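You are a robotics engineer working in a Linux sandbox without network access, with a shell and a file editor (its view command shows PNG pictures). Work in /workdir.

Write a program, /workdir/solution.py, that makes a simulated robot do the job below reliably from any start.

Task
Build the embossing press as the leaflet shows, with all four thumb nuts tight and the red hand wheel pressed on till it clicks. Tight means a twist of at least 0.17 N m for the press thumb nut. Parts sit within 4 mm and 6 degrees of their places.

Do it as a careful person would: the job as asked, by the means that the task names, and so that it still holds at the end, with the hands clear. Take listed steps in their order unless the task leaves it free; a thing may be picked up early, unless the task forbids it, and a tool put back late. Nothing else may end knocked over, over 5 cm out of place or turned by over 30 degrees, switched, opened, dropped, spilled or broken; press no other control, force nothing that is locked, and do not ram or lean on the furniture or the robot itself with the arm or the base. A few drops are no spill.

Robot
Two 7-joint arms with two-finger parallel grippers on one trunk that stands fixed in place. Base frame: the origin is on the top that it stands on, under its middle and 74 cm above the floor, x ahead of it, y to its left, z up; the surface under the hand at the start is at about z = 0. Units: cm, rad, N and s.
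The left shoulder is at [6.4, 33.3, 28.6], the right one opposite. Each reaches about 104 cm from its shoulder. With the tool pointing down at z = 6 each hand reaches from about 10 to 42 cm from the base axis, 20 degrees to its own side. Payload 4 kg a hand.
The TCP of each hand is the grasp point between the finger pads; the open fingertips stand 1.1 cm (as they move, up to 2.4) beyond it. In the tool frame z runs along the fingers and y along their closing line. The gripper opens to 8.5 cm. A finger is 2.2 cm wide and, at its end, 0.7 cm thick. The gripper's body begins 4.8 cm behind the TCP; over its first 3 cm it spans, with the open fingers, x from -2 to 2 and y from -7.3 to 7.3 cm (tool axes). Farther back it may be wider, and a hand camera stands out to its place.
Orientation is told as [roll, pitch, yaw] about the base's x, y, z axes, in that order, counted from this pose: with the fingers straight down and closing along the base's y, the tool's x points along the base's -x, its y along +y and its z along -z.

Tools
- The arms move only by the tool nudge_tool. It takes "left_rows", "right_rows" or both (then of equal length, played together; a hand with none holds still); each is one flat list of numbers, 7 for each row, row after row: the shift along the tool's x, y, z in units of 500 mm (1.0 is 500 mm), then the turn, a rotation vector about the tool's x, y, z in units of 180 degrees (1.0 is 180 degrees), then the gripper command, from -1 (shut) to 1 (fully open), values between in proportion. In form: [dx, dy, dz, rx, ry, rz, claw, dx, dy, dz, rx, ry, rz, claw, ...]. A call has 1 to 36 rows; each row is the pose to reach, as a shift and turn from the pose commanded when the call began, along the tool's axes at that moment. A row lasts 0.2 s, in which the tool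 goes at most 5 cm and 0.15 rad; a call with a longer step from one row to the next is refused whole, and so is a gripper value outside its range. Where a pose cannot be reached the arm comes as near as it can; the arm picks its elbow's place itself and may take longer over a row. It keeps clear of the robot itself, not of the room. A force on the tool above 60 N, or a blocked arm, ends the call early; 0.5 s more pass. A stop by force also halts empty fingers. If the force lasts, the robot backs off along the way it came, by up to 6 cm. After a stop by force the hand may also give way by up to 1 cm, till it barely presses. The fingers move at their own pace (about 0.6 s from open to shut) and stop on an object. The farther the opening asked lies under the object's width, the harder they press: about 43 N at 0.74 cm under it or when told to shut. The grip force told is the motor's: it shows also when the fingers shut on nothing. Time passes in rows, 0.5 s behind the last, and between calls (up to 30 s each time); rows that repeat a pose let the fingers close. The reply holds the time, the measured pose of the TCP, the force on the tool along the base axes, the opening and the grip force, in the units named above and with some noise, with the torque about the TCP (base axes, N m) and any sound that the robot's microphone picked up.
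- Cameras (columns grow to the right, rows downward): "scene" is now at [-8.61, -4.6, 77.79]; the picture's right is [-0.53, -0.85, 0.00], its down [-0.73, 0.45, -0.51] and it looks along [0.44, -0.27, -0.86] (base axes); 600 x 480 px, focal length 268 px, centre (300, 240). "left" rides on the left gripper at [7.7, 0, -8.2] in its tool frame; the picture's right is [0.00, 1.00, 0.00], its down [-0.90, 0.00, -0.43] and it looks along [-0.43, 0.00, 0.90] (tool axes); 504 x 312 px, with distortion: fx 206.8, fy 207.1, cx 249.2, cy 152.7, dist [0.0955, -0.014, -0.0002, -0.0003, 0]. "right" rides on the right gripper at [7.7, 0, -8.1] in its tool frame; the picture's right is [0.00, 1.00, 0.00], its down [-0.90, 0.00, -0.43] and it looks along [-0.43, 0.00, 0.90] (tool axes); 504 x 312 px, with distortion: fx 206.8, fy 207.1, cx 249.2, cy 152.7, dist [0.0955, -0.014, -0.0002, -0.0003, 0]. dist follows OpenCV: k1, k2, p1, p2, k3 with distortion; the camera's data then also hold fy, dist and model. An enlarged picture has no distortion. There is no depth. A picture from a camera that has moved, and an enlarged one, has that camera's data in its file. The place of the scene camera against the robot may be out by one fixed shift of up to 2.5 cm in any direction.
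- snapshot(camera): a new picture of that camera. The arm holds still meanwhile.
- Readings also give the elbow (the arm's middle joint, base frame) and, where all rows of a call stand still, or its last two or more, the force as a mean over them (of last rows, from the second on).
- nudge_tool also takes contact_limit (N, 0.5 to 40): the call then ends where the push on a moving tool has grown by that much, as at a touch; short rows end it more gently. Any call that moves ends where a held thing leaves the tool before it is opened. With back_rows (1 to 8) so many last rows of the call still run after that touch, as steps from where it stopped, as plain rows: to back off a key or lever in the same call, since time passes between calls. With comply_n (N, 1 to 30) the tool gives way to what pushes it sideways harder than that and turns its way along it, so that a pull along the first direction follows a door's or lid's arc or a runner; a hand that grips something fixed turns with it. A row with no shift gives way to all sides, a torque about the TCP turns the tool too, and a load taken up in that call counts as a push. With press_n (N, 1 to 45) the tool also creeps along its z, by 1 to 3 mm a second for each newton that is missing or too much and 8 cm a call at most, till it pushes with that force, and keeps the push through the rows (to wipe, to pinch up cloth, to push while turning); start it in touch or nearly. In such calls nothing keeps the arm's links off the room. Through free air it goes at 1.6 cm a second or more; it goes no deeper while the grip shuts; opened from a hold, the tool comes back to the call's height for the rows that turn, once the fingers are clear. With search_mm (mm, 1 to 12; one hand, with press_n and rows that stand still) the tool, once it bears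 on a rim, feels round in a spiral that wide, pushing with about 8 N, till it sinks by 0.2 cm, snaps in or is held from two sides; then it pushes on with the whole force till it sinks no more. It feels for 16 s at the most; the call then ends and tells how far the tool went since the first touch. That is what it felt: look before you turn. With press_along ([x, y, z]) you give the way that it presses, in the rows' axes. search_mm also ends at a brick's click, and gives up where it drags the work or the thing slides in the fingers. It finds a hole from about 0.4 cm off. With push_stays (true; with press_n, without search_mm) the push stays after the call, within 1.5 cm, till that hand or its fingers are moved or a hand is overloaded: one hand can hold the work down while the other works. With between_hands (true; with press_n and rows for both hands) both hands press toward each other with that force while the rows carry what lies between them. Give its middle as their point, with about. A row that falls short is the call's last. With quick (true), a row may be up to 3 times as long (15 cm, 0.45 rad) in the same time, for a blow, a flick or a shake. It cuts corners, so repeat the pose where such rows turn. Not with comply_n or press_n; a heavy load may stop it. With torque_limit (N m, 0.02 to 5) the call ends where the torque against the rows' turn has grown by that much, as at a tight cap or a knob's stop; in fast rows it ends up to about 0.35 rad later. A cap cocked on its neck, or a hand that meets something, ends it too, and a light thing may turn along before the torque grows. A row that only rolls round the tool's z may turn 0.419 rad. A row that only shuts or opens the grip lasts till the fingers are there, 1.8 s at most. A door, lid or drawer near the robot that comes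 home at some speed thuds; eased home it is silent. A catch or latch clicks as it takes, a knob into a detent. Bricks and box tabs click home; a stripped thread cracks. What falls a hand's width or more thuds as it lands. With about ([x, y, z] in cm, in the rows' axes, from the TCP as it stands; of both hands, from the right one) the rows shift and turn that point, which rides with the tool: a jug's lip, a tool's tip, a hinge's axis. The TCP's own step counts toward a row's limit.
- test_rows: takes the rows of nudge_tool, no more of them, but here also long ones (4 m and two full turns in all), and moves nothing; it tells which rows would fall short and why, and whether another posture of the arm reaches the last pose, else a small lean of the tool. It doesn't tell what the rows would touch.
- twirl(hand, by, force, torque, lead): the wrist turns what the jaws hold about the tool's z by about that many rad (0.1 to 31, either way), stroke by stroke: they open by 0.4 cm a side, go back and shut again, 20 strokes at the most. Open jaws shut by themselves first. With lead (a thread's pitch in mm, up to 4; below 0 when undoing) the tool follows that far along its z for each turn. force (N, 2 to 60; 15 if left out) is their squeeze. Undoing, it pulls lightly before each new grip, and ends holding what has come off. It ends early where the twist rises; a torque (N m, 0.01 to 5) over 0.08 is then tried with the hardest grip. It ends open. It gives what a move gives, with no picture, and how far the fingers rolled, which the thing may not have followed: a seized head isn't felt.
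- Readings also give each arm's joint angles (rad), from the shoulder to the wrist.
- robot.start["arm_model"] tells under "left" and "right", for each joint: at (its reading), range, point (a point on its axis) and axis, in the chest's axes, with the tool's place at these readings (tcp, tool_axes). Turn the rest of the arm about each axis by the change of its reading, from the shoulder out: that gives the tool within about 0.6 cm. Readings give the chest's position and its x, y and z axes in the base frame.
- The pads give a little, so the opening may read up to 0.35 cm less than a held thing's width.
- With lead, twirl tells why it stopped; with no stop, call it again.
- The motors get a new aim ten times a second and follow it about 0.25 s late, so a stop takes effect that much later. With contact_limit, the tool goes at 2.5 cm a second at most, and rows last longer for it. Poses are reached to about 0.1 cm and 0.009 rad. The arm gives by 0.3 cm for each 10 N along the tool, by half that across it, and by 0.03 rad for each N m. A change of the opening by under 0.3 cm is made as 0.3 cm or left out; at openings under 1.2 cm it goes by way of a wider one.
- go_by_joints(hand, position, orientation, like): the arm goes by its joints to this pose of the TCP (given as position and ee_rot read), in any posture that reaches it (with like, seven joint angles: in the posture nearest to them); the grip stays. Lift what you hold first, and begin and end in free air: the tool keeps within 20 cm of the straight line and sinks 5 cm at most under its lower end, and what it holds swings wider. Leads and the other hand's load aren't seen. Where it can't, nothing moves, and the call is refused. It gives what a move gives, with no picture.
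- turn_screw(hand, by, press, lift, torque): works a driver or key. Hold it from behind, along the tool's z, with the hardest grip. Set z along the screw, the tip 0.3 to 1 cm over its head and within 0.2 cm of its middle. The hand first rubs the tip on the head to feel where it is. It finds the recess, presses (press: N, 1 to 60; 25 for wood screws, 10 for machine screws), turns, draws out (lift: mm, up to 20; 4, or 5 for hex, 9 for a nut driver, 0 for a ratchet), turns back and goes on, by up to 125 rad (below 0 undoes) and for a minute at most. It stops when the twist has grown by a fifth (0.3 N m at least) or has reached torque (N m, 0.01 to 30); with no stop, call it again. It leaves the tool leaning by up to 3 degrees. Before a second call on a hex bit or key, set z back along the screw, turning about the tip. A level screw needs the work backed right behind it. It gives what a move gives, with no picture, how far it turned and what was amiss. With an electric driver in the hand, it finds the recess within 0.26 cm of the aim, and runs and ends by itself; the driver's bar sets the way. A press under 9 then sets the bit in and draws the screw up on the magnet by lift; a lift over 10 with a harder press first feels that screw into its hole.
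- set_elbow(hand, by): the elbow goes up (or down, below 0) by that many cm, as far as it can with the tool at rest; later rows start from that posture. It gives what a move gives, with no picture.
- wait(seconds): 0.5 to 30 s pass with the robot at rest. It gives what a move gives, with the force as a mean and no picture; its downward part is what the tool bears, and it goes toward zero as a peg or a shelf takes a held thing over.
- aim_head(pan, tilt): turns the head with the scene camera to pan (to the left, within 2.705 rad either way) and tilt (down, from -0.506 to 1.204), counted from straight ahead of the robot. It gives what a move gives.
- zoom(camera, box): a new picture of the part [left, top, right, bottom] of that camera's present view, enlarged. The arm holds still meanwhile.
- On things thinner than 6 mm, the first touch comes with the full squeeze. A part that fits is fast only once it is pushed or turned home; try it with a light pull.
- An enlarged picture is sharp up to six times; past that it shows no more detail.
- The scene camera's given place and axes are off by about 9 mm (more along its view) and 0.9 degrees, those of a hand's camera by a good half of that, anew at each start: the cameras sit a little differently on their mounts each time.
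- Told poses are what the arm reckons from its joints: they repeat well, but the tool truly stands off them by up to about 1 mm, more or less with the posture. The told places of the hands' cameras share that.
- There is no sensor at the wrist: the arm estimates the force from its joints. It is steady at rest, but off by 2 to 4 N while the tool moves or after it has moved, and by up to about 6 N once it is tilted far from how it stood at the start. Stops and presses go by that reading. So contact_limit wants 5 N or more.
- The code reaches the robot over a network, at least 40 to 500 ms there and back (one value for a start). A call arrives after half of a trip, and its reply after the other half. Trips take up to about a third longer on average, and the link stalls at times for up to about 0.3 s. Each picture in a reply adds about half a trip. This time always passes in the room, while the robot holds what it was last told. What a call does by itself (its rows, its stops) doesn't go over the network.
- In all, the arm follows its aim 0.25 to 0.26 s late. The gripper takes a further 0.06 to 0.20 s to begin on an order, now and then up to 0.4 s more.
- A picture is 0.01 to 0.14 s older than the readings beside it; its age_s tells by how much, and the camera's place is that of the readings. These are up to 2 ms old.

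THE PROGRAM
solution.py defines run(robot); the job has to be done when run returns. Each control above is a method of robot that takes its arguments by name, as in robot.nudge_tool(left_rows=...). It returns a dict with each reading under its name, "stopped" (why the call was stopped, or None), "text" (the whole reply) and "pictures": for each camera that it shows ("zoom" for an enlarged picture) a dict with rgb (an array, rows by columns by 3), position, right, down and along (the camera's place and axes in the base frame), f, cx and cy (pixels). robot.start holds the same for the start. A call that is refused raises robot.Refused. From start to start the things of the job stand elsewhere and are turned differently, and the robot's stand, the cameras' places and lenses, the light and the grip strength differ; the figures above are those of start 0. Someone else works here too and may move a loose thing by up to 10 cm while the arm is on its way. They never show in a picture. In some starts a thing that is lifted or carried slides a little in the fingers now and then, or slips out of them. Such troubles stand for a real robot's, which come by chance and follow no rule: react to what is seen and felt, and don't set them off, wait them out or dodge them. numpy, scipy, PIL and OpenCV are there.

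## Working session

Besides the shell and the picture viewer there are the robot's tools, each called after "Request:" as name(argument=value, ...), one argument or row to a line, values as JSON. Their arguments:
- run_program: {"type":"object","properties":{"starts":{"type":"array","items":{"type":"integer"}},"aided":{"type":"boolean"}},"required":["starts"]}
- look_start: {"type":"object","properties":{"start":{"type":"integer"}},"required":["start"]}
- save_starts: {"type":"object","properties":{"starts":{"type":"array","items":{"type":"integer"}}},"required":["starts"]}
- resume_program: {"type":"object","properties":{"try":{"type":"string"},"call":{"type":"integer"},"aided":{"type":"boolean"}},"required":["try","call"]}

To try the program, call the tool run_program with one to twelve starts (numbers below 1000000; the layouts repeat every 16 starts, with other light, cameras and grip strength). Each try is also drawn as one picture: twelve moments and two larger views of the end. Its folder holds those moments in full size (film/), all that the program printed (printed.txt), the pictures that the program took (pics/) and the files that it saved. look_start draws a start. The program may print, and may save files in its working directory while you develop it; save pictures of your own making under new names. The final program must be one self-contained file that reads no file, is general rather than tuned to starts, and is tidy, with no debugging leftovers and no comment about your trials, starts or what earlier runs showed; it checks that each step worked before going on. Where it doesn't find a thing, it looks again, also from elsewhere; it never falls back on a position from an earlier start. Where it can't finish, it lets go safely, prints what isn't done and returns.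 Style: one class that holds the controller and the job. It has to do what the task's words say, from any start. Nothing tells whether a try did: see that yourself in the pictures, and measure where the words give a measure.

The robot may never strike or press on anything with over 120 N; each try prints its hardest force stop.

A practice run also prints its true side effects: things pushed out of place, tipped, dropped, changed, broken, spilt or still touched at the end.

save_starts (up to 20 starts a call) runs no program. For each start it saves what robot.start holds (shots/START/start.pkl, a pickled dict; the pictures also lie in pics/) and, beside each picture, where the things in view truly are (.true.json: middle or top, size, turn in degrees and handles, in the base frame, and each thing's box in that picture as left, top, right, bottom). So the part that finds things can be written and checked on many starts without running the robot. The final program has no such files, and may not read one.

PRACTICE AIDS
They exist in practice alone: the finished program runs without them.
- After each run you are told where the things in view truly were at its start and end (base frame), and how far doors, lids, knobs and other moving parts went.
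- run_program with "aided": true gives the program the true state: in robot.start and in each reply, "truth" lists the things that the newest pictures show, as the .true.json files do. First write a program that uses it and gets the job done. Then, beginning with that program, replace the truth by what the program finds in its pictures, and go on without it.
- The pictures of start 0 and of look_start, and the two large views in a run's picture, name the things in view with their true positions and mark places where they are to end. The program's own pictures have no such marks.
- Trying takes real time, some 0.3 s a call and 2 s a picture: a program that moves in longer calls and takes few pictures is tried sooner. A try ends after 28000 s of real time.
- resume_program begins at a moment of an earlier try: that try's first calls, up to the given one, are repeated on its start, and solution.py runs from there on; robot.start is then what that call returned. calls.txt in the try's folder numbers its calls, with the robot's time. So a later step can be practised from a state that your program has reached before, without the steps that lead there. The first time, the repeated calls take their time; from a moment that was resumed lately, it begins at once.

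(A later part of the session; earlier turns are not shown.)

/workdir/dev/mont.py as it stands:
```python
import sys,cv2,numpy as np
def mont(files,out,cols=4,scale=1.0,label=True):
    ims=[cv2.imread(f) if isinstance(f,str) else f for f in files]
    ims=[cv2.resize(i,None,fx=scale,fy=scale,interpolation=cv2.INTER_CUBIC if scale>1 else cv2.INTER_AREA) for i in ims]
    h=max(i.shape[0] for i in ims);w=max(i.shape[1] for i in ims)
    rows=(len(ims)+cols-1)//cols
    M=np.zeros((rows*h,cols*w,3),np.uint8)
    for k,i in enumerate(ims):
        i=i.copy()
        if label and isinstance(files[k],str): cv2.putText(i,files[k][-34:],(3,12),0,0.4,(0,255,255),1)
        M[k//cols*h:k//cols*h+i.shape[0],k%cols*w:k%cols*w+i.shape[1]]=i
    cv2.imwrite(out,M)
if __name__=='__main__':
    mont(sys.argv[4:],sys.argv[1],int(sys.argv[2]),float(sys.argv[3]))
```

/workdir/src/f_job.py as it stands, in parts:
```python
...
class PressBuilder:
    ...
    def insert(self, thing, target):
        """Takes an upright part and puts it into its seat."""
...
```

Request:
run_program(
  starts=[70,76,77,78,79,80,81,82],
)

```text
start 70: the program ran to its end; ended at 3930 s after 1501 calls; force stops 0; side effects: none; picture: runs/024_start70/film.png
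truly, at the start (base frame, cm): embossing press base middle [27.0, -36.4, 6.3], turned -101.0 degrees; teal side frame middle [22.6, -73.3, 5.0], turned 93.0 degrees; orange pressure block middle [19.5, -60.5, 1.7], turned 93.0 degrees; teal side frame middle [22.4, -67.8, 5.0], turned 93.0 degrees; orange pressure block middle [25.0, -60.2, 1.7], turned 93.0 degrees; steel roller middle [31.8, -65.4, 2.4], turned 108.0 degrees; black drive roller middle [39.3, -65.0, 2.4], turned -97.0 degrees; white press bed middle [33.5, -19.2, 1.9], turned 96.0 degrees; brass star die middle [38.2, -11.4, 1.6], turned 96.0 degrees; teal top plate middle [19.2, -17.3, 2.1], turned 96.0 degrees; press thumb nut middle [16.6, -6.2, 1.3], turned 96.0 degrees; press thumb nut middle [22.4, -5.7, 1.3], turned 96.0 degrees; press thumb nut middle [28.1, -5.1, 1.3], turned 96.0 degrees; press thumb nut middle [33.9, -4.5, 1.3], turned 96.0 degrees; red hand wheel middle [29.7, -11.6, 1.7], turned 96.0 degrees; iron type holder middle [6.0, -64.0, 1.1], turned 90.0 degrees
truly, at the end (base frame, cm): embossing press base middle [35.1, -40.3, 6.3], turned -102.0 degrees; teal side frame middle [34.1, -44.3, 5.8], turned 78.0 degrees; orange pressure block middle [19.5, -60.5, 1.7], turned 93.0 degrees; teal side frame middle [35.9, -36.2, 5.8], turned 78.0 degrees; orange pressure block middle [35.9, -36.5, 9.5], turned 78.0 degrees; steel roller middle [35.1, -40.3, 3.3], turned 168.0 degrees; black drive roller middle [34.8, -41.4, 7.3], turned -12.0 degrees; white press bed middle [35.1, -40.3, 5.3], turned -103.0 degrees; brass star die middle [30.1, -39.1, 5.5], turned 78.0 degrees; teal top plate middle [19.2, -17.3, 2.1], turned 96.0 degrees; press thumb nut middle [16.6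, -6.2, 1.3], turned 96.0 degrees; press thumb nut middle [22.4, -5.7, 1.3], turned 96.0 degrees; press thumb nut middle [28.1, -5.1, 1.3], turned 96.0 degrees; press thumb nut middle [33.9, -4.5, 1.3], turned 96.0 degrees; red hand wheel middle [29.7, -11.6, 1.7], turned 96.0 degrees; press bed tray middle [28.3, -12.9, 0.8], turned 96.0 degrees
Setback: the block slipped out of the fingers.
Setback: the block is not where it was.
Setback: the block is not where it was.
Setback: the block is not where it was.
Setback: the block is not where it was.
Setback: the block is not where it was.
Setback: the block is not where it was.
Setback: the block is not where it was.
Setback: the block is not where it was.
Setback: the block is not where it was.
Setback: the block is not where it was.
Setback: the block is not where it was.
Not done: fit the block, fit the block, fit the top plate, fit the nut, fit the nut, fit the nut, fit the nut, fit the wheel.

start 76: the program ran to its end; ended at 592 s after 213 calls; force stops 0; side effects: none; picture: runs/024_start76/film.png
truly, at the start (base frame, cm): embossing press base middle [24.7, -39.9, 6.3], turned 32.0 degrees; teal side frame middle [19.7, -73.7, 5.0], turned 88.0 degrees; orange pressure block middle [17.6, -60.6, 1.7], turned 88.0 degrees; teal side frame middle [19.9, -68.2, 5.0], turned 88.0 degrees; orange pressure block middle [23.1, -60.8, 1.7], turned 88.0 degrees; steel roller middle [29.4, -66.5, 2.4], turned 104.0 degrees; black drive roller middle [36.9, -66.6, 2.4], turned -101.0 degrees; white press bed middle [31.1, -20.7, 1.9], turned 83.0 degrees; brass star die middle [37.5, -14.2, 1.6], turned 83.0 degrees; teal top plate middle [17.6, -15.7, 2.1], turned 83.0 degrees; press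 thumb nut middle [17.6, -4.3, 1.3], turned 83.0 degrees; press thumb nut middle [23.3, -5.0, 1.3], turned 83.0 degrees; press thumb nut middle [29.1, -5.8, 1.3], turned 83.0 degrees; press thumb nut middle [34.8, -6.5, 1.3], turned 83.0 degrees; red hand wheel middle [29.1, -12.4, 1.7], turned 83.0 degrees; press roller tray middle [28.4, -66.4, 0.9], turned 88.0 degrees
truly, at the end (base frame, cm): embossing press base middle [34.5, -42.1, 6.3], turned -108.0 degrees; teal side frame middle [19.7, -73.7, 5.0], turned 88.0 degrees; teal side frame middle [20.3, -53.0, 1.9], turned 88.0 degrees; steel roller middle [29.4, -66.5, 2.4], turned 176.0 degrees; black drive roller middle [36.9, -66.6, 2.4], turned -124.0 degrees; white press bed middle [31.1, -20.7, 1.9], turned 83.0 degrees; brass star die middle [37.5, -14.2, 1.6], turned 83.0 degrees; teal top plate middle [17.6, -15.7, 2.1], turned 83.0 degrees; press thumb nut middle [17.6, -4.3, 1.3], turned 83.0 degrees; press thumb nut middle [23.3, -5.0, 1.3], turned 83.0 degrees; press thumb nut middle [29.1, -5.8, 1.3], turned 83.0 degrees; press thumb nut middle [34.8, -6.5, 1.3], turned 83.0 degrees; red hand wheel middle [29.1, -12.4, 1.7], turned 83.0 degrees; press roller tray middle [28.4, -66.4, 0.9], turned 88.0 degrees; press bed tray middle [27.5, -13.4, 0.8], turned 83.0 degrees
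Setback: the frame slipped out of the fingers.
Setback: the frame is out of reach.
Setback: the frame is out of reach.
Setback: the frame is out of reach.
Setback: the frame is out of reach.
Setback: the frame is out of reach.
Setback: the frame is out of reach.
Setback: the frame is out of reach.
Setback: the frame is out of reach.
Setback: the frame is out of reach.
Setback: the frame is out of reach.
Setback: the frame is out of reach.
Not done: fit the frame, fit the frame, fit the steel roller, fit the bed, fit the die, fit the drive roller, centre the bed, fit the block, fit the block, fit the top plate, fit the nut, fit the nut, fit the nut, fit the nut, fit the wheel.

start 77: the program ran to its end; ended at 1689 s after 668 calls; force stops 0; side effects: none; picture: runs/024_start77/film.png
truly, at the start (base frame, cm): embossing press base middle [24.3, -38.6, 6.3], turned -90.0 degrees; teal side frame middle [19.3, -71.3, 5.0], turned 83.0 degrees; orange pressure block middle [18.5, -58.1, 1.7], turned 83.0 degrees; teal side frame middle [20.0, -65.9, 5.0], turned 83.0 degrees; orange pressure block middle [23.9, -58.8, 1.7], turned 83.0 degrees; steel roller middle [29.7, -65.0, 2.4], turned 99.0 degrees; black drive roller middle [37.2, -65.9, 2.4], turned -107.0 degrees; white press bed middle [29.8, -19.4, 1.9], turned 76.0 degrees; brass star die middle [36.9, -13.7, 1.6], turned 76.0 degrees; teal top plate middle [17.0, -12.7, 2.1], turned 76.0 degrees; press thumb nut middle [18.4, -1.4, 1.3], turned 76.0 degrees; press thumb nut middle [24.0, -2.8, 1.3], turned 76.0 degrees; press thumb nut middle [29.6, -4.3, 1.3], turned 76.0 degrees; press thumb nut middle [35.2, -5.7, 1.3], turned 76.0 degrees; red hand wheel middle [28.9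, -10.9, 1.7], turned 76.0 degrees; press bed tray middle [27.1, -11.7, 0.8], turned 76.0 degrees
truly, at the end (base frame, cm): embossing press base middle [34.4, -41.7, 6.3], turned -97.0 degrees; teal side frame middle [33.9, -45.7, 5.8], turned 83.0 degrees; orange pressure block middle [18.4, -58.1, 1.7], turned 83.0 degrees; teal side frame middle [34.8, -37.6, 5.8], turned 84.0 degrees; orange pressure block middle [26.1, -49.1, 1.0], turned 152.0 degrees; black drive roller middle [34.2, -42.8, 7.3], turned -6.0 degrees; white press bed middle [34.3, -41.6, 5.3], turned -96.0 degrees; brass star die middle [29.2, -41.1, 5.5], turned 84.0 degrees; teal top plate middle [17.0, -12.7, 2.1], turned 76.0 degrees; press thumb nut middle [18.4, -1.4, 1.3], turned 76.0 degrees; press thumb nut middle [24.0, -2.8, 1.3], turned 76.0 degrees; press thumb nut middle [29.6, -4.3, 1.3], turned 76.0 degrees; press thumb nut middle [35.2, -5.7, 1.3], turned 76.0 degrees; red hand wheel middle [28.9, -10.9, 1.7], turned 76.0 degrees; press roller tray middle [28.6, -64.9, 0.9], turned 83.0 degrees
Setback: the frame slipped out of the fingers.
Setback: the drive roller slipped out of the fingers.
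Setback: the block is not where it was.
Setback: the block slipped out of the fingers.
Setback: the hand met something.
Setback: the block is not where it was.
Setback: the fingers met something on the way to the block.
Setback: the fingers met something on the way to the block.
Setback: a pose is out of reach.
Setback: a pose is out of reach.
Setback: a pose is out of reach.
Setback: a pose is out of reach.
Setback: a pose is out of reach.
Setback: a pose is out of reach.
Not done: fit the block, fit the block, fit the top plate, fit the nut, fit the nut, fit the nut, fit the nut, fit the wheel.

start 78: the program ran to its end; ended at 1254 s after 596 calls; force stops 0; side effects: none; picture: runs/024_start78/film.png
truly, at the start (base frame, cm): embossing press base middle [23.7, -31.1, 6.3], turned 165.0 degrees; teal side frame middle [25.9, -66.6, 5.0], turned 97.0 degrees; orange pressure block middle [21.9, -54.0, 1.7], turned 97.0 degrees; teal side frame middle [25.3, -61.1, 5.0], turned 97.0 degrees; orange pressure block middle [27.4, -53.3, 1.7], turned 97.0 degrees; steel roller middle [34.5, -58.0, 2.4], turned 112.0 degrees; black drive roller middle [41.9, -57.1, 2.4], turned -93.0 degrees; white press bed middle [39.8, -10.0, 1.9], turned 94.0 degrees; brass star die middle [44.7, -2.3, 1.6], turned 94.0 degrees; teal top plate middle [25.6, -7.7, 2.1], turned 94.0 degrees; press thumb nut middle [23.3, 3.5, 1.3], turned 94.0 degrees; press thumb nut middle [29.0, 3.9, 1.3], turned 94.0 degrees; press thumb nut middle [34.8, 4.3, 1.3], turned 94.0 degrees; press thumb nut middle [40.6, 4.7, 1.3], turned 94.0 degrees; red hand wheel middle [36.2, -2.2, 1.7], turned 94.0 degrees; press bed tray middle [34.8, -3.5, 0.8], turned 94.0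 degrees
truly, at the end (base frame, cm): embossing press base middle [35.8, -28.8, 6.3], turned -83.0 degrees; teal side frame middle [36.2, -32.8, 5.8], turned 97.0 degrees; orange pressure block middle [36.2, -32.8, 9.0], turned 97.0 degrees; teal side frame middle [35.3, -24.6, 5.8], turned 97.0 degrees; steel roller middle [35.8, -28.7, 3.3], turned -173.0 degrees; white press bed middle [35.7, -28.7, 5.3], turned -83.0 degrees; brass star die middle [30.7, -29.4, 5.5], turned 97.0 degrees; teal top plate middle [35.7, -28.7, 11.7], turned 97.0 degrees; press thumb nut middle [33.7, -33.1, 12.2], turned 44.0 degrees; press thumb nut middle [32.7, -25.0, 12.2], turned 45.0 degrees; press thumb nut middle [38.8, -32.5, 12.2], turned 38.0 degrees; press thumb nut middle [37.9, -24.4, 12.2], turned 74.0 degrees; red hand wheel middle [36.5, -35.3, 7.3], turned 7.0 degrees; press bed tray middle [34.8, -3.5, 0.8], turned 94.0 degrees; press roller tray middle [33.5, -58.2, 0.9], turned 97.0 degrees; roller handle middle [11.0, -8.9, 2.5], turned 90.0 degrees
Setback: the bed slipped out of the fingers.
Setback: the block slipped out of the fingers.
Setback: the wheel slipped out of the fingers.
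The press is built.

start 79: the program ran to its end; ended at 708 s after 257 calls; force stops 0; side effects: none; picture: runs/024_start79/film.png
truly, at the start (base frame, cm): embossing press base middle [32.1, -32.0, 6.3], turned -154.0 degrees; teal side frame middle [24.7, -66.9, 5.0], turned 91.0 degrees; orange pressure block middle [22.1, -53.9, 1.7], turned 91.0 degrees; teal side frame middle [24.7, -61.4, 5.0], turned 91.0 degrees; orange pressure block middle [27.6, -53.8, 1.7], turned 91.0 degrees; steel roller middle [34.1, -59.2, 2.4], turned 106.0 degrees; black drive roller middle [41.6, -59.0, 2.4], turned -99.0 degrees; white press bed middle [37.3, -12.3, 1.9], turned 95.0 degrees; brass star die middle [42.1, -4.5, 1.6], turned 95.0 degrees; teal top plate middle [23.0, -10.3, 2.1], turned 95.0 degrees; press thumb nut middle [20.5, 0.8, 1.3], turned 95.0 degrees; press thumb nut middle [26.3, 1.4, 1.3], turned 95.0 degrees; press thumb nut middle [32.0, 1.9, 1.3], turned 95.0 degrees; press thumb nut middle [37.8, 2.4, 1.3], turned 95.0 degrees; red hand wheel middle [33.5, -4.6, 1.7], turned 95.0 degrees; iron type holder middle [11.0, -59.0, 1.1], turned 90.0 degrees
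truly, at the end (base frame, cm): embossing press base middle [36.2, -31.6, 6.3], turned -88.0 degrees; teal side frame middle [24.7, -66.9, 5.0], turned 91.0 degrees; orange pressure block middle [22.1, -53.9, 1.7], turned 91.0 degrees; teal side frame middle [36.8, -31.4, 5.3], turned 47.0 degrees; orange pressure block middle [27.6, -53.8, 1.7], turned 91.0 degrees; steel roller middle [34.1, -59.2, 2.4], turned 107.0 degrees; black drive roller middle [41.6, -59.0, 2.4], turned -117.0 degrees; white press bed middle [37.3, -12.3, 1.9], turned 95.0 degrees; brass star die middle [42.1, -4.5, 1.6], turned 95.0 degrees; teal top plate middle [23.0, -10.3, 2.1], turned 95.0 degrees; press thumb nut middle [20.5, 0.8, 1.3], turned 95.0 degrees; press thumb nut middle [26.3, 1.4, 1.3], turned 95.0 degrees; press thumb nut middle [32.0, 1.9, 1.3], turned 95.0 degrees; press thumb nut middle [37.8, 2.4, 1.3], turned 95.0 degrees; red hand wheel middle [33.5, -4.6, 1.7], turned 95.0 degrees; press bed tray middle [32.2, -5.9, 0.8], turned 95.0 degrees
Setback: the frame slipped out of the fingers.
Setback: the fingers met something on the way to the frame.
Setback: the fingers met something on the way to the frame.
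Setback: a pose is out of reach.
Setback: a pose is out of reach.
Setback: the fingers met something on the way to the frame.
Setback: the fingers met something on the way to the frame.
Setback: the fingers met something on the way to the frame.
Setback: the fingers met something on the way to the frame.
Setback: the fingers met something on the way to the frame.
Setback: the hand met something.
Setback: a pose is out of reach.
Not done: fit the frame, fit the frame, fit the steel roller, fit the bed, fit the die, fit the drive roller, centre the bed, fit the block, fit the block, fit the top plate, fit the nut, fit the nut, fit the nut, fit the nut, fit the wheel.

start 80: the program ran to its end; ended at 1335 s after 601 calls; force stops 0; side effects: none; picture: runs/024_start80/film.png
truly, at the start (base frame, cm): embossing press base middle [24.4, -40.5, 6.3], turned 169.0 degrees; teal side frame middle [21.2, -74.0, 5.0], turned 95.0 degrees; orange pressure block middle [17.6, -61.3, 1.7], turned 95.0 degrees; teal side frame middle [20.8, -68.5, 5.0], turned 95.0 degrees; orange pressure block middle [23.1, -60.8, 1.7], turned 95.0 degrees; steel roller middle [30.0, -65.7, 2.4], turned 111.0 degrees; black drive roller middle [37.5, -64.9, 2.4], turned -95.0 degrees; white press bed middle [30.6, -17.4, 1.9], turned 81.0 degrees; brass star die middle [37.1, -11.0, 1.6], turned 81.0 degrees; teal top plate middle [17.3, -12.0, 2.1], turned 81.0 degrees; press thumb nut middle [17.5, -0.6, 1.3], turned 81.0 degrees; press thumb nut middle [23.2, -1.5, 1.3], turned 81.0 degrees; press thumb nut middle [29.0, -2.3, 1.3], turned 81.0 degrees; press thumb nut middle [34.7, -3.2, 1.3], turned 81.0 degrees; red hand wheel middle [28.8, -9.0, 1.7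], turned 81.0 degrees; press bed tray middle [27.2, -9.9, 0.8], turned 81.0 degrees
truly, at the end (base frame, cm): embossing press base middle [35.5, -40.3, 6.3], turned -104.0 degrees; teal side frame middle [34.5, -44.2, 5.8], turned 76.0 degrees; orange pressure block middle [34.5, -44.3, 9.0], turned 76.0 degrees; teal side frame middle [36.6, -36.3, 5.8], turned 75.0 degrees; steel roller middle [35.6, -40.2, 3.3], turned 166.0 degrees; white press bed middle [35.4, -40.3, 5.3], turned -104.0 degrees; brass star die middle [30.5, -39.0, 5.5], turned 76.0 degrees; teal top plate middle [35.5, -40.3, 11.7], turned 76.0 degrees; press thumb nut middle [39.0, -37.0, 12.2], turned 8.0 degrees; press thumb nut middle [32.0, -43.6, 12.2], turned 5.0 degrees; press thumb nut middle [37.0, -44.9, 12.2], turned 8.0 degrees; press thumb nut middle [34.0, -35.7, 12.2], turned 38.0 degrees; red hand wheel middle [33.9, -46.7, 7.3], turned 165.0 degrees; press roller tray middle [29.0, -65.8, 0.9], turned 95.0 degrees; press bed tray middle [27.2, -9.9, 0.8], turned 81.0 degrees; iron type holder middle [6.0, -64.0, 1.1], turned 90.0 degrees
Setback: the frame slipped out of the fingers.
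Setback: the top plate slipped out of the fingers.
The press is built.

start 81: the program ran to its end; ended at 2388 s after 853 calls; force stops 0; side effects: none; picture: runs/024_start81/film.png
truly, at the start (base frame, cm): embossing press base middle [24.5, -36.4, 6.3], turned 22.0 degrees; teal side frame middle [21.7, -72.8, 5.0], turned 91.0 degrees; orange pressure block middle [18.9, -59.8, 1.7], turned 91.0 degrees; teal side frame middle [21.6, -67.3, 5.0], turned 91.0 degrees; orange pressure block middle [24.4, -59.7, 1.7], turned 91.0 degrees; steel roller middle [31.0, -65.1, 2.4], turned 107.0 degrees; black drive roller middle [38.5, -64.9, 2.4], turned -99.0 degrees; white press bed middle [28.9, -16.5, 1.9], turned 89.0 degrees; brass star die middle [34.5, -9.3, 1.6], turned 89.0 degrees; teal top plate middle [14.9, -13.0, 2.1], turned 89.0 degrees; press thumb nut middle [13.6, -1.7, 1.3], turned 89.0 degrees; press thumb nut middle [19.4, -1.8, 1.3], turned 89.0 degrees; press thumb nut middle [25.2, -1.9, 1.3], turned 89.0 degrees; press thumb nut middle [31.0, -1.9, 1.3], turned 89.0 degrees; red hand wheel middle [26.0, -8.5, 1.7], turned 89.0 degrees; press roller tray middle [30.0, -65.1, 0.9], turned 91.0 degrees
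truly, at the end (base frame, cm): embossing press base middle [35.6, -39.4, 6.3], turned -102.0 degrees; teal side frame middle [34.8, -43.5, 5.8], turned 78.0 degrees; orange pressure block middle [18.9, -59.8, 1.7], turned 91.0 degrees; teal side frame middle [36.5, -35.4, 5.8], turned 78.0 degrees; orange pressure block middle [24.4, -59.7, 1.7], turned 91.0 degrees; steel roller middle [33.9, -38.8, 5.3], turned -17.0 degrees; black drive roller middle [38.5, -64.9, 2.4], turned 0.0 degrees; white press bed middle [28.9, -16.5, 1.9], turned 89.0 degrees; brass star die middle [34.5, -9.3, 1.6], turned 89.0 degrees; teal top plate middle [14.9, -13.0, 2.1], turned 89.0 degrees; press thumb nut middle [13.6, -1.7, 1.3], turned 89.0 degrees; press thumb nut middle [19.4, -1.8, 1.3], turned 89.0 degrees; press thumb nut middle [25.2, -1.9, 1.3], turned 89.0 degrees; press thumb nut middle [31.0, -1.9, 1.3], turned 89.0 degrees; red hand wheel middle [26.0, -8.5, 1.7], turned 89.0 degrees; press roller tray middle [30.0, -65.1, 0.9], turned 91.0 degrees
Setback: the steel roller slipped out of the fingers.
Setback: the fingers met something on the way to the steel roller.
Setback: the fingers met something on the way to the steel roller.
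Setback: the hand met something.
Setback: the fingers met something on the way to the steel roller.
Setback: the fingers met something on the way to the steel roller.
Setback: the fingers met something on the way to the steel roller.
Setback: the hand met something.
Setback: the fingers met something on the way to the steel roller.
Setback: the fingers met something on the way to the steel roller.
Setback: the fingers met something on the way to the steel roller.
Setback: the fingers met something on the way to the steel roller.
Not done: fit the steel roller, fit the bed, fit the die, fit the drive roller, centre the bed, fit the block, fit the block, fit the top plate, fit the nut, fit the nut, fit the nut, fit the nut, fit the wheel.

start 82: the program ran to its end; ended at 936 s after 342 calls; force stops 0; side effects: none; picture: runs/024_start82/film.png
truly, at the start (base frame, cm): embossing press base middle [27.7, -37.7, 6.3], turned -103.0 degrees; teal side frame middle [19.3, -70.4, 5.0], turned 87.0 degrees; orange pressure block middle [17.6, -57.3, 1.7], turned 87.0 degrees; teal side frame middle [19.6, -64.9, 5.0], turned 87.0 degrees; orange pressure block middle [23.0, -57.6, 1.7], turned 87.0 degrees; steel roller middle [29.2, -63.5, 2.4], turned 102.0 degrees; black drive roller middle [36.7, -63.8, 2.4], turned -103.0 degrees; white press bed middle [33.3, -16.0, 1.9], turned 87.0 degrees; brass star die middle [39.2, -8.9, 1.6], turned 87.0 degrees; teal top plate middle [19.5, -12.1, 2.1], turned 87.0 degrees; press thumb nut middle [18.5, -0.7, 1.3], turned 87.0 degrees; press thumb nut middle [24.3, -1.0, 1.3], turned 87.0 degrees; press thumb nut middle [30.1, -1.2, 1.3], turned 87.0 degrees; press thumb nut middle [35.9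, -1.5, 1.3], turned 87.0 degrees; red hand wheel middle [30.7, -7.9, 1.7], turned 87.0 degrees; press roller tray middle [28.2, -63.4, 0.9], turned 87.0 degrees
truly, at the end (base frame, cm): embossing press base middle [35.4, -38.8, 6.3], turned -103.0 degrees; teal side frame middle [19.3, -70.4, 5.0], turned 87.0 degrees; orange pressure block middle [17.5, -57.3, 1.7], turned 87.0 degrees; teal side frame middle [36.8, -39.1, 5.5], turned 129.0 degrees; orange pressure block middle [23.0, -57.6, 1.7], turned 87.0 degrees; steel roller middle [29.2, -63.5, 2.4], turned 133.0 degrees; black drive roller middle [36.7, -63.8, 2.4], turned -144.0 degrees; white press bed middle [33.3, -16.0, 1.9], turned 87.0 degrees; brass star die middle [39.2, -8.9, 1.6], turned 87.0 degrees; teal top plate middle [19.5, -12.1, 2.1], turned 87.0 degrees; press thumb nut middle [18.5, -0.7, 1.3], turned 87.0 degrees; press thumb nut middle [24.3, -1.0, 1.3], turned 87.0 degrees; press thumb nut middle [30.1, -1.2, 1.3], turned 87.0 degrees; press thumb nut middle [35.9, -1.5, 1.3], turned 87.0 degrees; red hand wheel middle [30.7, -7.9, 1.7], turned 87.0 degrees; press roller tray middle [28.2, -63.4, 0.9], turned 87.0 degrees
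Setback: the frame slipped out of the fingers.
Setback: the fingers met something on the way to the frame.
Setback: the fingers met something on the way to the frame.
Setback: the fingers met something on the way to the frame.
Setback: the fingers met something on the way to the frame.
Setback: the fingers met something on the way to the frame.
Setback: the hand met something.
Setback: the fingers met something on the way to the frame.
Setback: the hand met something.
Setback: the fingers met something on the way to the frame.
Setback: the hand met something.
Setback: the fingers met something on the way to the frame.
Not done: fit the frame, fit the frame, fit the steel roller, fit the bed, fit the die, fit the drive roller, centre the bed, fit the block, fit the block, fit the top plate, fit the nut, fit the nut, fit the nut, fit the nut, fit the wheel.
```

```bash
cd /workdir && for s in 70 76 77 79 81 82; do echo "##### $s"; awk '/FORCED DROP/{n++; buf=""} {buf=buf "\n" $0} END{print buf}' runs/024_start$s/log.txt | grep -vE "===|^$|spare|track|find " | cut -c1-150 | head -24; done; python3 - <<'EOF'
import glob,sys
sys.path.insert(0,'dev')
from mont import mont
import re
fs=[]
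for s in (70,76,77,79,81,82):
    l=open(f'runs/024_start{s}/log.txt').read()
    n=int(re.findall(r'(\d+) +[\d.]+ found',l)[-1]) if s!=77 else int(re.findall(r'(\d+) +[\d.]+ found',l)[-1])
    c=[f for f in sorted(glob.glob(f'runs/024_start{s}/fit_*.jpg')) if int(f[-8:-4])<=n]
    fs.append(c[-1])
mont(fs,'dev/m.png',3,0.68)
EOF
```

```text
##### 70
 427  952.0 FORCED DROP block [ 36.02 -36.33 13.78 77.47  0.17]
 429  954.5 PRINT Setback: the block slipped out of the fingers.
 436  965.8   examine block [ 36.01 -36.31 13.78 77.97  0.08] -> [ 35.6  -38.06  9.72 -137.36  92.18] trust 0.57
 445  999.9   examine block [ 36.14 -35.51  6.48 -99.61 74. ] -> [ 35.1 -38.62  6.01 70.17 67.34] trust 0.77
 451 1023.7   examine block [ 37.1 -37.24  6.8 -56.65 90. ] -> [ 35.8 -34.97  6.62 -50.89 90. ] trust 0.59
 460 1058.2   examine block [ 35.32 -35.16  1.08 157.91 74. ] -> [ 34.06 -37.32  1.08 -111.18  74. ] trust 0.00
 470 1083.2   examine block [ 36.48 -34.21  11.68 -100.92  74. ] -> [ 36.11 -35.64  8.95 -103.3  53.61] trust 0.76
 476 1103.9   examine block [ 37.23 -36.4  12.09 -123.5  90. ] -> [ 36.22 -35.89  10.18 -167.04  88.02] trust 0.55
 488 1137.0   examine block [ 35.95 -40.43  1.49  0.45 90. ] -> [ 35.95 -40.43  1.49  0.45 90. ] trust 0.00
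 510 1186.9 found block [ 35.1 -38.62  6.01 70.17 67.34]
 510 1186.9 set aside block [ 35.1 -38.62  6.01 70.17 67.34]
 513 1192.3   plan block 2.20 cost 23.67 hindrance 23.20
 513 1192.3   plan block 2.20 cost 24.31 hindrance 23.20
 513 1192.3   plan block 2.20 cost 24.39 hindrance 23.20
 513 1192.3   plan block 2.20 cost 24.39 hindrance 23.20
 516 1205.6   recheck block trust [0.62] score 0.44 [0. 0. 0.]
 516 1205.6 PRINT Setback: the block is not where it was.
 523 1223.9   examine block [ 35.1 -38.62  6.01 70.17 67.34] -> [ 34.99 -39.79  5.49 57.24 67.14] trust 0.78
 532 1245.9   examine block [ 35.79 -38.21 11.68 79.66 74. ] -> [ 35.57 -35.86 10.69 130.22 92.6 ] trust 0.53
 538 1270.5   examine block [ 35.77 -38.37 12.  145.01 90. ] -> [ 35.5 -38.12 10.98 64.95 81.51] trust 0.49
 544 1292.7   examine block [ 36.11 -36.37  1.49 -98.54 90. ] -> [ 37.39 -36.76  2.16 -103.48  82.72] trust 0.64
 554 1317.3   examine block [ 36.68 -36.02  6.48 -96.97 74. ] -> [ 35.25 -36.02  5.52 96.85  1.97] trust 0.56
 560 1333.4   examine block [ 38.21 -37.8  1.08 -99.24 74. ] -> [ 37.82 -37.58  1.15 -98.89 74. ] trust 0.45
 571 1355.5   examine block [ 32.83 -37.65  0.97 -97.96 66. ] -> [ 32.46 -37.85  1.82 -102.49  92.33] trust 0.44
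##### 76
  95  216.6 FORCED DROP frame [ 28.38 -51.95  8.71 79.93  0.06]
  96  217.9 # nudge_tool | heard: thud
  97  219.4 PRINT Setback: the frame slipped out of the fingers.
 104  230.7   examine frame [ 30.42 -48.2  13.53 77.24  0.06] -> [ 30.28 -48.29 14.32 72.16 17.79] trust 0.22
 114  253.5   examine frame [ 24.48 -53.18  1.08 177.68 90. ] -> [ 24.58 -53.11  1.94 -91.4  90.08] trust 1.07
 114  253.5 found frame [ 24.58 -53.11  1.87 -91.4  90.08]
 114  253.5 set aside frame [ 24.58 -53.11  1.87 -91.4  90.08]
 118  267.2   plan frame 7.20 cost inf hindrance inf
 118  267.2 PRINT Setback: the frame is out of reach.
 124  285.9   examine frame [ 24.58 -53.11  1.87 -91.4  90.08] -> [ 24.61 -53.11  1.89 -91.39 90.08] trust 1.06
 124  285.9 found frame [ 24.61 -53.11  1.87 -91.39 90.08]
 124  285.9 set aside frame [ 24.61 -53.11  1.87 -91.39 90.08]
 127  299.8   plan frame 7.20 cost inf hindrance inf
 127  299.8 PRINT Setback: the frame is out of reach.
 133  318.6   examine frame [ 24.61 -53.11  1.87 -91.39 90.08] -> [ 24.59 -53.09  1.94 -91.37 90.08] trust 1.09
 133  318.6 found frame [ 24.59 -53.09  1.87 -91.37 90.08]
 133  318.6 set aside frame [ 24.59 -53.09  1.87 -91.37 90.08]
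 137  332.1   plan frame 7.20 cost inf hindrance inf
 137  332.1 PRINT Setback: the frame is out of reach.
 143  350.4   examine frame [ 24.59 -53.09  1.87 -91.37 90.08] -> [ 24.6 -53.1  1.89 -91.42 90.08] trust 1.06
 143  350.4 found frame [ 24.6 -53.1  1.87 -91.42 90.08]
 143  350.4 set aside frame [ 24.6 -53.1  1.87 -91.42 90.08]
 146  365.3   plan frame 7.20 cost inf hindrance inf
 146  365.3 PRINT Setback: the frame is out of reach.
##### 77
 431 1022.8 FORCED DROP block [ 29.69 -48.8  11.18 -152.02  0.08]
 433 1025.4 PRINT Setback: the block slipped out of the fingers.
 440 1037.9   examine block [ 31.57 -45.06  13.56 -137.6   0.35] -> [ 29.55 -45.95 14.06 -14.36 88.06] trust 0.37
 449 1065.8   examine block [ 25.6 -47.93  1.08  3.68 74. ] -> [ 25.58 -48.01  0.59  7.14 70.57] trust 0.83
 456 1093.3   examine block [ 25.29 -48.15  1.4  1.18 90. ] -> [ 25.46 -48.   0.65  4.36 75.77] trust 0.91
 456 1093.3 found block [ 25.46 -48.   0.72  4.36 75.77]
 456 1093.3 set aside block [ 25.46 -48.   0.72  4.36 75.77]
 459 1107.0   plan block 2.20 cost 23.70 hindrance 23.20
 459 1107.0   plan block 2.20 cost 24.71 hindrance 23.20
 459 1107.0   plan block 2.20 cost 24.76 hindrance 23.20
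 459 1107.0   plan block 2.20 cost 24.76 hindrance 23.20
 462 1119.2   recheck block trust [0.7] score 0.70 [-0.  -0.01 0. ]
 463 1121.1 PRINT Setback: the hand met something.
 464 1123.1 set aside block [ 25.45 -48.   0.72  4.86 75.77]
 467 1127.9   plan block 2.20 cost 28.71 hindrance 28.20
 467 1127.9   plan block 2.20 cost 29.71 hindrance 28.20
 467 1127.9   plan block 2.20 cost 29.77 hindrance 28.20
 467 1127.9   plan block 2.20 cost 29.77 hindrance 28.20
 470 1145.8   recheck block trust [0.09] score 0.02 [0. 0. 0.]
 470 1145.8 PRINT Setback: the block is not where it was.
 478 1164.6   examine block [ 25.45 -48.   0.72  4.86 75.77] -> [ 25.17 -48.54  0.51 -28.91 71.37] trust 0.80
 488 1196.3   examine block [ 25.1 -48.57  1.08 -29.95 74. ] -> [ 25.13 -48.58  0.67 -27.16 71.69] trust 0.69
 504 1247.1   examine block [ 26.5 -49.71  0.4 157.76  0. ] -> [ 25.13 -48.61  0.65 -26.53 71.88] trust 0.78
 529 1314.7 found block [ 25.17 -48.54  0.67 -28.91 71.37]
##### 79
  85  186.8 FORCED DROP frame [ 33.29 -36.02 13.63 90.86  0.16]
  87  189.5 PRINT Setback: the frame slipped out of the fingers.
  94  204.8   examine frame [ 34.59 -31.69 13.61 91.31  0.29] -> [ 34.9 -31.98 21.85 93.64 169.27] trust 0.33
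 104  232.2   examine frame [ 41.69 -31.9  1.08 -90.66 90. ] -> [ 41.66 -32.15  1.8  42.52 98.13] trust 0.63
 112  257.1   examine frame [ 31.91 -31.85  1.09 -101.38  90. ] -> [ 32.9 -32.   2.77 88.18 90.34] trust 0.49
 119  276.9   examine frame [ 32.34 -31.91  3.98 90.17 90. ] -> [ 41.45 -34.09  5.44 -88.85 112.69] trust 0.59
 128  307.4   examine frame [ 40.7 -30.92  6.49 74.02 90. ] -> [ 32.74 -31.49  3.3  46.21 62.97] trust 1.08
 128  307.4 found frame [ 32.74 -31.49  3.3  46.21 62.97]
 128  307.4 set aside frame [ 32.74 -31.49  3.3  46.21 62.97]
 131  320.9   plan frame 7.20 cost 24.00 hindrance 23.20
 131  320.9   plan frame 7.20 cost 24.53 hindrance 23.20
 131  320.9   plan frame 7.20 cost 24.38 hindrance 23.20
 131  320.9   plan frame 7.20 cost 24.38 hindrance 23.20
 134  339.0   recheck frame trust [1.08] score 1.08 [ 0.03 0.04 -0. ]
 137  345.4 PRINT Setback: the fingers met something on the way to the frame.
 144  360.6   examine frame [ 32.76 -31.44  3.3  46.11 62.97] -> [ 32.73 -31.51  3.3  46.27 62.97] trust 1.11
 144  360.6 found frame [ 32.73 -31.51  3.3  46.27 62.97]
 144  360.6 set aside frame [ 32.73 -31.51  3.3  46.27 62.97]
 147  373.2   plan frame 7.20 cost 27.00 hindrance 26.20
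 147  373.2   plan frame 7.20 cost 27.57 hindrance 26.20
 147  373.2   plan frame 7.20 cost 29.58 hindrance 28.20
 147  373.2   plan frame 7.20 cost 29.58 hindrance 28.20
 150  384.2   recheck frame trust [1.01] score 1.01 [ 0.02 0.07 -0. ]
 153  390.9 PRINT Setback: the fingers met something on the way to the frame.
##### 81
 132  339.9 FORCED DROP steel roller [ 35.14 -41.5  15.1  79.76  0.06]
 134  342.7 PRINT Setback: the steel roller slipped out of the fingers.
 141  353.3   examine steel roller [ 35.66 -39.41 15.34 77.81  0.32] -> [ 33.98 -40.46 13.98 77.1  0. ] trust 0.42
 150  379.7   examine steel roller [ 29.23 -41.93  1.9  83.14  0. ] -> [ 29.91 -38.43  1.34 83.38  4.43] trust 0.50
 157  396.1   examine steel roller [ 30.32 -41.76  7.3  77.96  0. ] -> [ 32.41 -38.75  6.81 30.59 16.07] trust 0.49
 163  416.7   examine steel roller [ 33.8 -39.37  7.3  56.31  0. ] -> [ 33.92 -38.86  5.37 47.94 42.66] trust 0.96
 163  416.7 found steel roller [ 33.92 -38.86  5.37 47.94 42.52]
 163  416.7 set aside steel roller [ 33.92 -38.86  5.37 47.94 42.52]
 166  423.7   plan steel roller 3.00 cost 23.46 hindrance 23.20
 166  423.7   plan steel roller 3.00 cost 23.71 hindrance 23.20
 166  423.7   plan steel roller 3.00 cost 23.81 hindrance 23.20
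 166  423.7   plan steel roller 6.46 cost 26.08 hindrance 23.20
 166  423.7   plan steel roller 3.00 cost 23.81 hindrance 23.20
 169  439.3   recheck steel roller trust [0.96] score 0.78 [-0.  -0.03 0. ]
 172  447.9 PRINT Setback: the fingers met something on the way to the steel roller.
 179  466.5   examine steel roller [ 33.94 -38.88  5.37 48.18 42.52] -> [ 33.94 -38.85  5.26 47.72 42.52] trust 0.92
 179  466.5 found steel roller [ 33.94 -38.85  5.26 47.72 42.52]
 179  466.5 set aside steel roller [ 33.94 -38.85  5.26 47.72 42.52]
 182  474.0   plan steel roller 3.00 cost 26.50 hindrance 26.20
 182  474.0   plan steel roller 3.00 cost 27.08 hindrance 26.20
 182  474.0   plan steel roller 3.00 cost 27.17 hindrance 26.20
 182  474.0   plan steel roller 6.46 cost 26.08 hindrance 23.20
 182  474.0   plan steel roller 3.00 cost 27.17 hindrance 26.20
 185  494.8   recheck steel roller trust [0.98] score 0.78 [-0.05 -0.04 0.01]
##### 82
  86  194.4 FORCED DROP frame [ 32.16 -42.13 13.46 81.17  0.26]
  88  197.1 PRINT Setback: the frame slipped out of the fingers.
  95  206.2   examine frame [ 34.29 -38.5  13.64 80.31  0.41] -> [ 30.15 -40.69 19.96 86.46 147.39] trust 0.40
 105  237.7   examine frame [ 33.47 -37.54  1.08 52.08 90. ] -> [ 33.22 -37.54  0.42 -5.09 76.68] trust 0.44
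 112  255.3   examine frame [ 42.54 -39.13  1.09 68.29 90. ] -> [ 42.52 -37.44  4.41 -105.11  90. ] trust 0.53
 119  279.8   examine frame [ 41.81 -38.72  3.98 -100.22  90. ] -> [ 42.49 -40.27  0.52 -118.73  90. ] trust 0.73
 128  310.0   examine frame [ 40.79 -40.37  6.49 -96.24 90. ] -> [ 40.49 -39.94  7.97 -47.45 125.13] trust 1.00
 128  310.0 found frame [ 40.49 -39.94  7.97 -47.45 125.13]
 128  310.0 set aside frame [ 40.49 -39.94  7.97 -47.45 125.13]
 131  323.7   plan frame 7.20 cost 23.74 hindrance 23.20
 131  323.7   plan frame 7.20 cost 23.74 hindrance 23.20
 134  344.0   recheck frame trust [0.91] score 0.91 [ 0. -0. 0.]
 137  350.3 PRINT Setback: the fingers met something on the way to the frame.
 144  365.9   examine frame [ 40.49 -39.94  7.97 -47.46 125.13] -> [ 40.46 -39.94  8.05 -47.53 125.13] trust 0.99
 144  365.9 found frame [ 40.46 -39.94  8.05 -47.53 125.13]
 144  365.9 set aside frame [ 40.46 -39.94  8.05 -47.53 125.13]
 147  378.7   plan frame 7.20 cost 24.95 hindrance 23.20
 147  378.7   plan frame 7.20 cost 24.95 hindrance 23.20
 150  388.4   recheck frame trust [0.84] score 0.84 [ 0.04 -0.05 -0. ]
 153  394.8 PRINT Setback: the fingers met something on the way to the frame.
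 160  405.5   examine frame [ 40.56 -39.94  8.05 -47.41 125.13] -> [ 40.47 -39.95  8.09 -47.59 125.13] trust 0.97
 160  405.5 found frame [ 40.47 -39.95  8.09 -47.59 125.13]
 160  405.5 set aside frame [ 40.47 -39.95  8.09 -47.59 125.13]
 163  418.2   plan frame 7.20 cost 30.23 hindrance 28.20
```

View /workdir/dev/m.png

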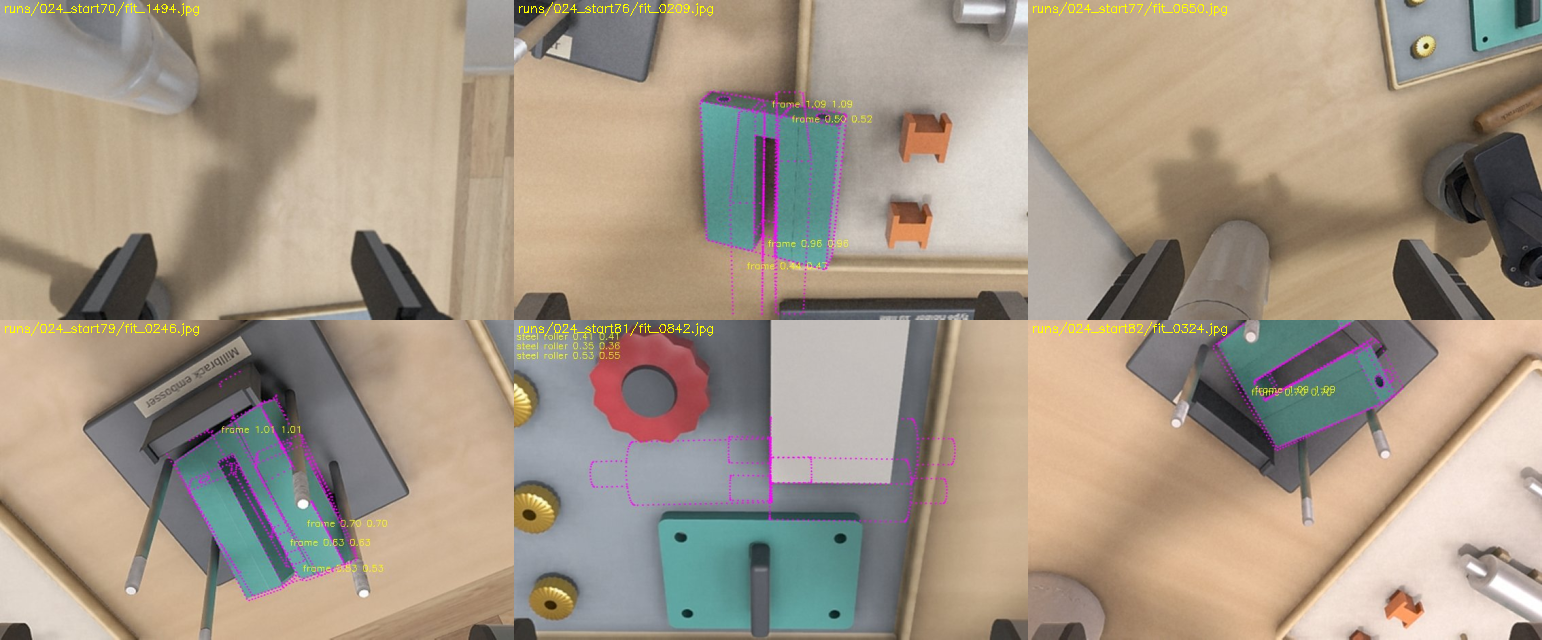

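```bash
cd /workdir && grep -B4 -A8 "frame slipped" runs/020_start62/log.txt | cut -c1-170; sed -n 110,116p runs/020_start62/calls.txt; grep -l -i "slip\|left the tool" runs/0*/printed.txt; echo; for s in 77 78 80; do echo "## $s"; grep -E "FORCED|found|set aside|put down|PRINT" runs/024_start$s/log.txt | cut -c1-140 | head -16; done
```

```text
 102  241.4 === 3 fit the frame cpu 39
 105  247.2   recheck frame trust [0.97 0.33] score 0.97 [ 0.01 -0.01 0. ]
 113  260.0 take frame 7.20 lean 0.00 radial 34.13
 115  267.9 # nudge_tool | row 27: the held thing left the tool
 115  267.9 PRINT Setback: the frame slipped out of the fingers.
 116  269.0 === 3 fit the frame cpu 40
 116  269.0 find frame [ 35.1 -24.14 14.21 98.71  0.29]
 122  283.3   examine frame [ 35.1 -24.14 14.21 98.71  0.29] -> [ 36.14 -25.22 22.06 98.8 169.34] trust 0.24
 131  312.4   examine frame [ 34.8 -24.33  0.4  98.69  0. ] -> [ 34.98 -24.2  1.35 98.71  0. ] trust 1.06
 131  312.4 found frame [ 34.98 -24.2  1.35 98.71  0. ]
 131  312.4 === 4 fit the frame cpu 62
 134  327.3   recheck frame trust [1.04 0.39] score 1.04 [0.02 0.02 0.01]
 140  338.2 take frame 7.20 lean 0.37 radial 39.10
110 255.9 s nudge_tool
111 257.0 s nudge_tool
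112 258.2 s nudge_tool
113 260.0 s nudge_tool
114 261.5 s nudge_tool
115 267.9 s nudge_tool
116 269.0 s nudge_tool
runs/008_start1/printed.txt
runs/008_start10/printed.txt
runs/011_start4/printed.txt
runs/020_start62/printed.txt
runs/022_start57/printed.txt
runs/022_start61/printed.txt
runs/023_start68/printed.txt
runs/023_start69/printed.txt
runs/023_start71/printed.txt
runs/023_start72/printed.txt
runs/023_start73/printed.txt
runs/023_start74/printed.txt
runs/023_start75/printed.txt
runs/024_start70/printed.txt
runs/024_start76/printed.txt
runs/024_start77/printed.txt
runs/024_start78/printed.txt
runs/024_start79/printed.txt
runs/024_start80/printed.txt
runs/024_start81/printed.txt
runs/024_start82/printed.txt

## 77
  54  117.1 found drive roller [ 36.94 -66.94  2.4  82.84  0. ]
  61  135.4 found nut [35.2 -5.66 0.6 86.97 0. ]
  78  171.8 found nut [24.  -2.82 0.6 98.47 0. ]
  95  210.9 found die [ 36.82 -13.66  1.4  75.62  0. ]
 140  323.5 FORCED DROP frame [ 26.71 -53.67  2.92 79.94  0.11]
 142  326.6 PRINT Setback: the frame slipped out of the fingers.
 159  361.4 found frame [ 26.36 -53.45  1.29 166.63 90. ]
 159  361.4 set aside frame [ 26.36 -53.45  1.29 166.63 90. ]
 172  407.9 put down [ 20.59  -5.68  0.6 -102.66  0. ]
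 187  451.4 found frame [20.47 -5.77 0.6 77.37 0. ]
 321  759.5 FORCED DROP drive roller [ 35.32 -43.86  15.11 -126.42  0. ]
 323  762.2 PRINT Setback: the drive roller slipped out of the fingers.
 345  814.2 found drive roller [ 34.65 -41.46  9.68 -134.83  43.46]
 345  814.2 set aside drive roller [ 34.65 -41.46  9.68 -134.83  43.46]
 357  853.2 put down [ 36.94 -66.94  2.4  82.84  0. ]
 371  889.0 found drive roller [ 36.9 -66.95  2.4  82.85  0. ]
## 78
  48   92.4 found drive roller [ 42.09 -58.14  2.4  96.7  0. ]
  55  109.7 found nut [40.6  4.84 0.6 92.38 0. ]
 186  411.9 FORCED DROP bed [ 35.44 -29.11 13.58 -68.59  0.24]
 188  414.5 PRINT Setback: the bed slipped out of the fingers.
 204  458.5 found bed [ 35.66 -29.4  5.1 -84.2  6.04]
 291  624.7 FORCED DROP block [ 34.43 -28.32 13.61 96.41  0.28]
 293  627.1 PRINT Setback: the block slipped out of the fingers.
 309  659.3 found block [ 24.24 -43.   1.09 -51.61 90. ]
 309  659.3 set aside block [ 24.24 -43.   1.09 -51.61 90. ]
 322  700.2 put down [ 27.37 -53.34  0.6 -85.9  0. ]
 337  744.9 found block [ 27.3 -53.33  0.6  94.21  0. ]
 544 1130.2 FORCED DROP wheel [ 36.27 -34.97  16.13 -166.6  82.39]
 546 1132.7 PRINT Setback: the wheel slipped out of the fingers.
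 562 1164.9 found wheel [ 41.57 -46.88  0.74 84.72  8.95]
 596 1253.8 PRINT The press is built.
## 80
  39   89.2 found drive roller [ 37.51 -66.08  2.4  95.18  0. ]
  45  100.9 found die [ 37.01 -10.93  1.4  81.5  0. ]
  79  183.5 REFUSED go_by_joints it found no way there; nothing moved [2.1 0.38 0.  1.51 0.05 1.34 0.5 ] [-14.37  4.67 26.81]
  81  186.2 REFUSED go_by_joints it found no way there; nothing moved [2.06 0.32 0.  1.6 0.  1.22 0.55] [-14.37  4.67 26.81]
  83  188.9 REFUSED go_by_joints it found no way there; nothing moved [2.1 0.38 0.  1.51 0.05 1.34 0.5 ] [-14.37  4.67 26.81]
 102  239.8 found block [ 23.04 -60.77  0.6  95.31  0. ]
 147  347.1 FORCED DROP frame [ 29.22 -51.1  6.11 84.39  0.37]
 149  349.9 PRINT Setback: the frame slipped out of the fingers.
 165  380.9 found frame [ 29.33 -51.1  0.  86.89  0. ]
 374  816.8 FORCED DROP top plate [ 31.62 -34.47 13.52 77.28  0. ]
 376  819.4 PRINT Setback: the top plate slipped out of the fingers.
 392  858.2 found top plate [ 26.88 -24.39  2.88 -101.27 155.5 ]
 392  858.2 set aside top plate [ 26.88 -24.39  2.88 -101.27 155.5 ]
 404  904.3 put down [ 18.92 -9.03  5.01 168.73 58.1 ]
 417  929.8 found top plate [ 19.23 -8.99  0.6 171.54  0. ]
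 575 1266.1 REFUSED go_by_joints it found no way there; nothing moved [-1.08 0.55 0.  1.78 -0.5  1.47 -0.52] [ 32.61 -51.31 21.01]
```

```bash
cd /workdir && ls runs/024_start70/fit_04[3-7]*.jpg | tr '\n' ' '; python3 dev/mont.py dev/m.png 3 0.68 runs/024_start70/fit_04{33,36,39,42,45}.jpg runs/024_start77/fit_0456.jpg runs/024_start81/fit_016{0,3}.jpg runs/024_start82/fit_0125.jpg
```

```text
runs/024_start70/fit_0433.jpg runs/024_start70/fit_0436.jpg runs/024_start70/fit_0439.jpg runs/024_start70/fit_0442.jpg runs/024_start70/fit_0445.jpg runs/024_start70/fit_0448.jpg runs/024_start70/fit_0451.jpg runs/024_start70/fit_0454.jpg runs/024_start70/fit_0457.jpg runs/024_start70/fit_0460.jpg runs/024_start70/fit_0464.jpg runs/024_start70/fit_0467.jpg runs/024_start70/fit_0470.jpg runs/024_start70/fit_0473.jpg runs/024_start70/fit_0476.jpg runs/024_start70/fit_0479.jpg 
```

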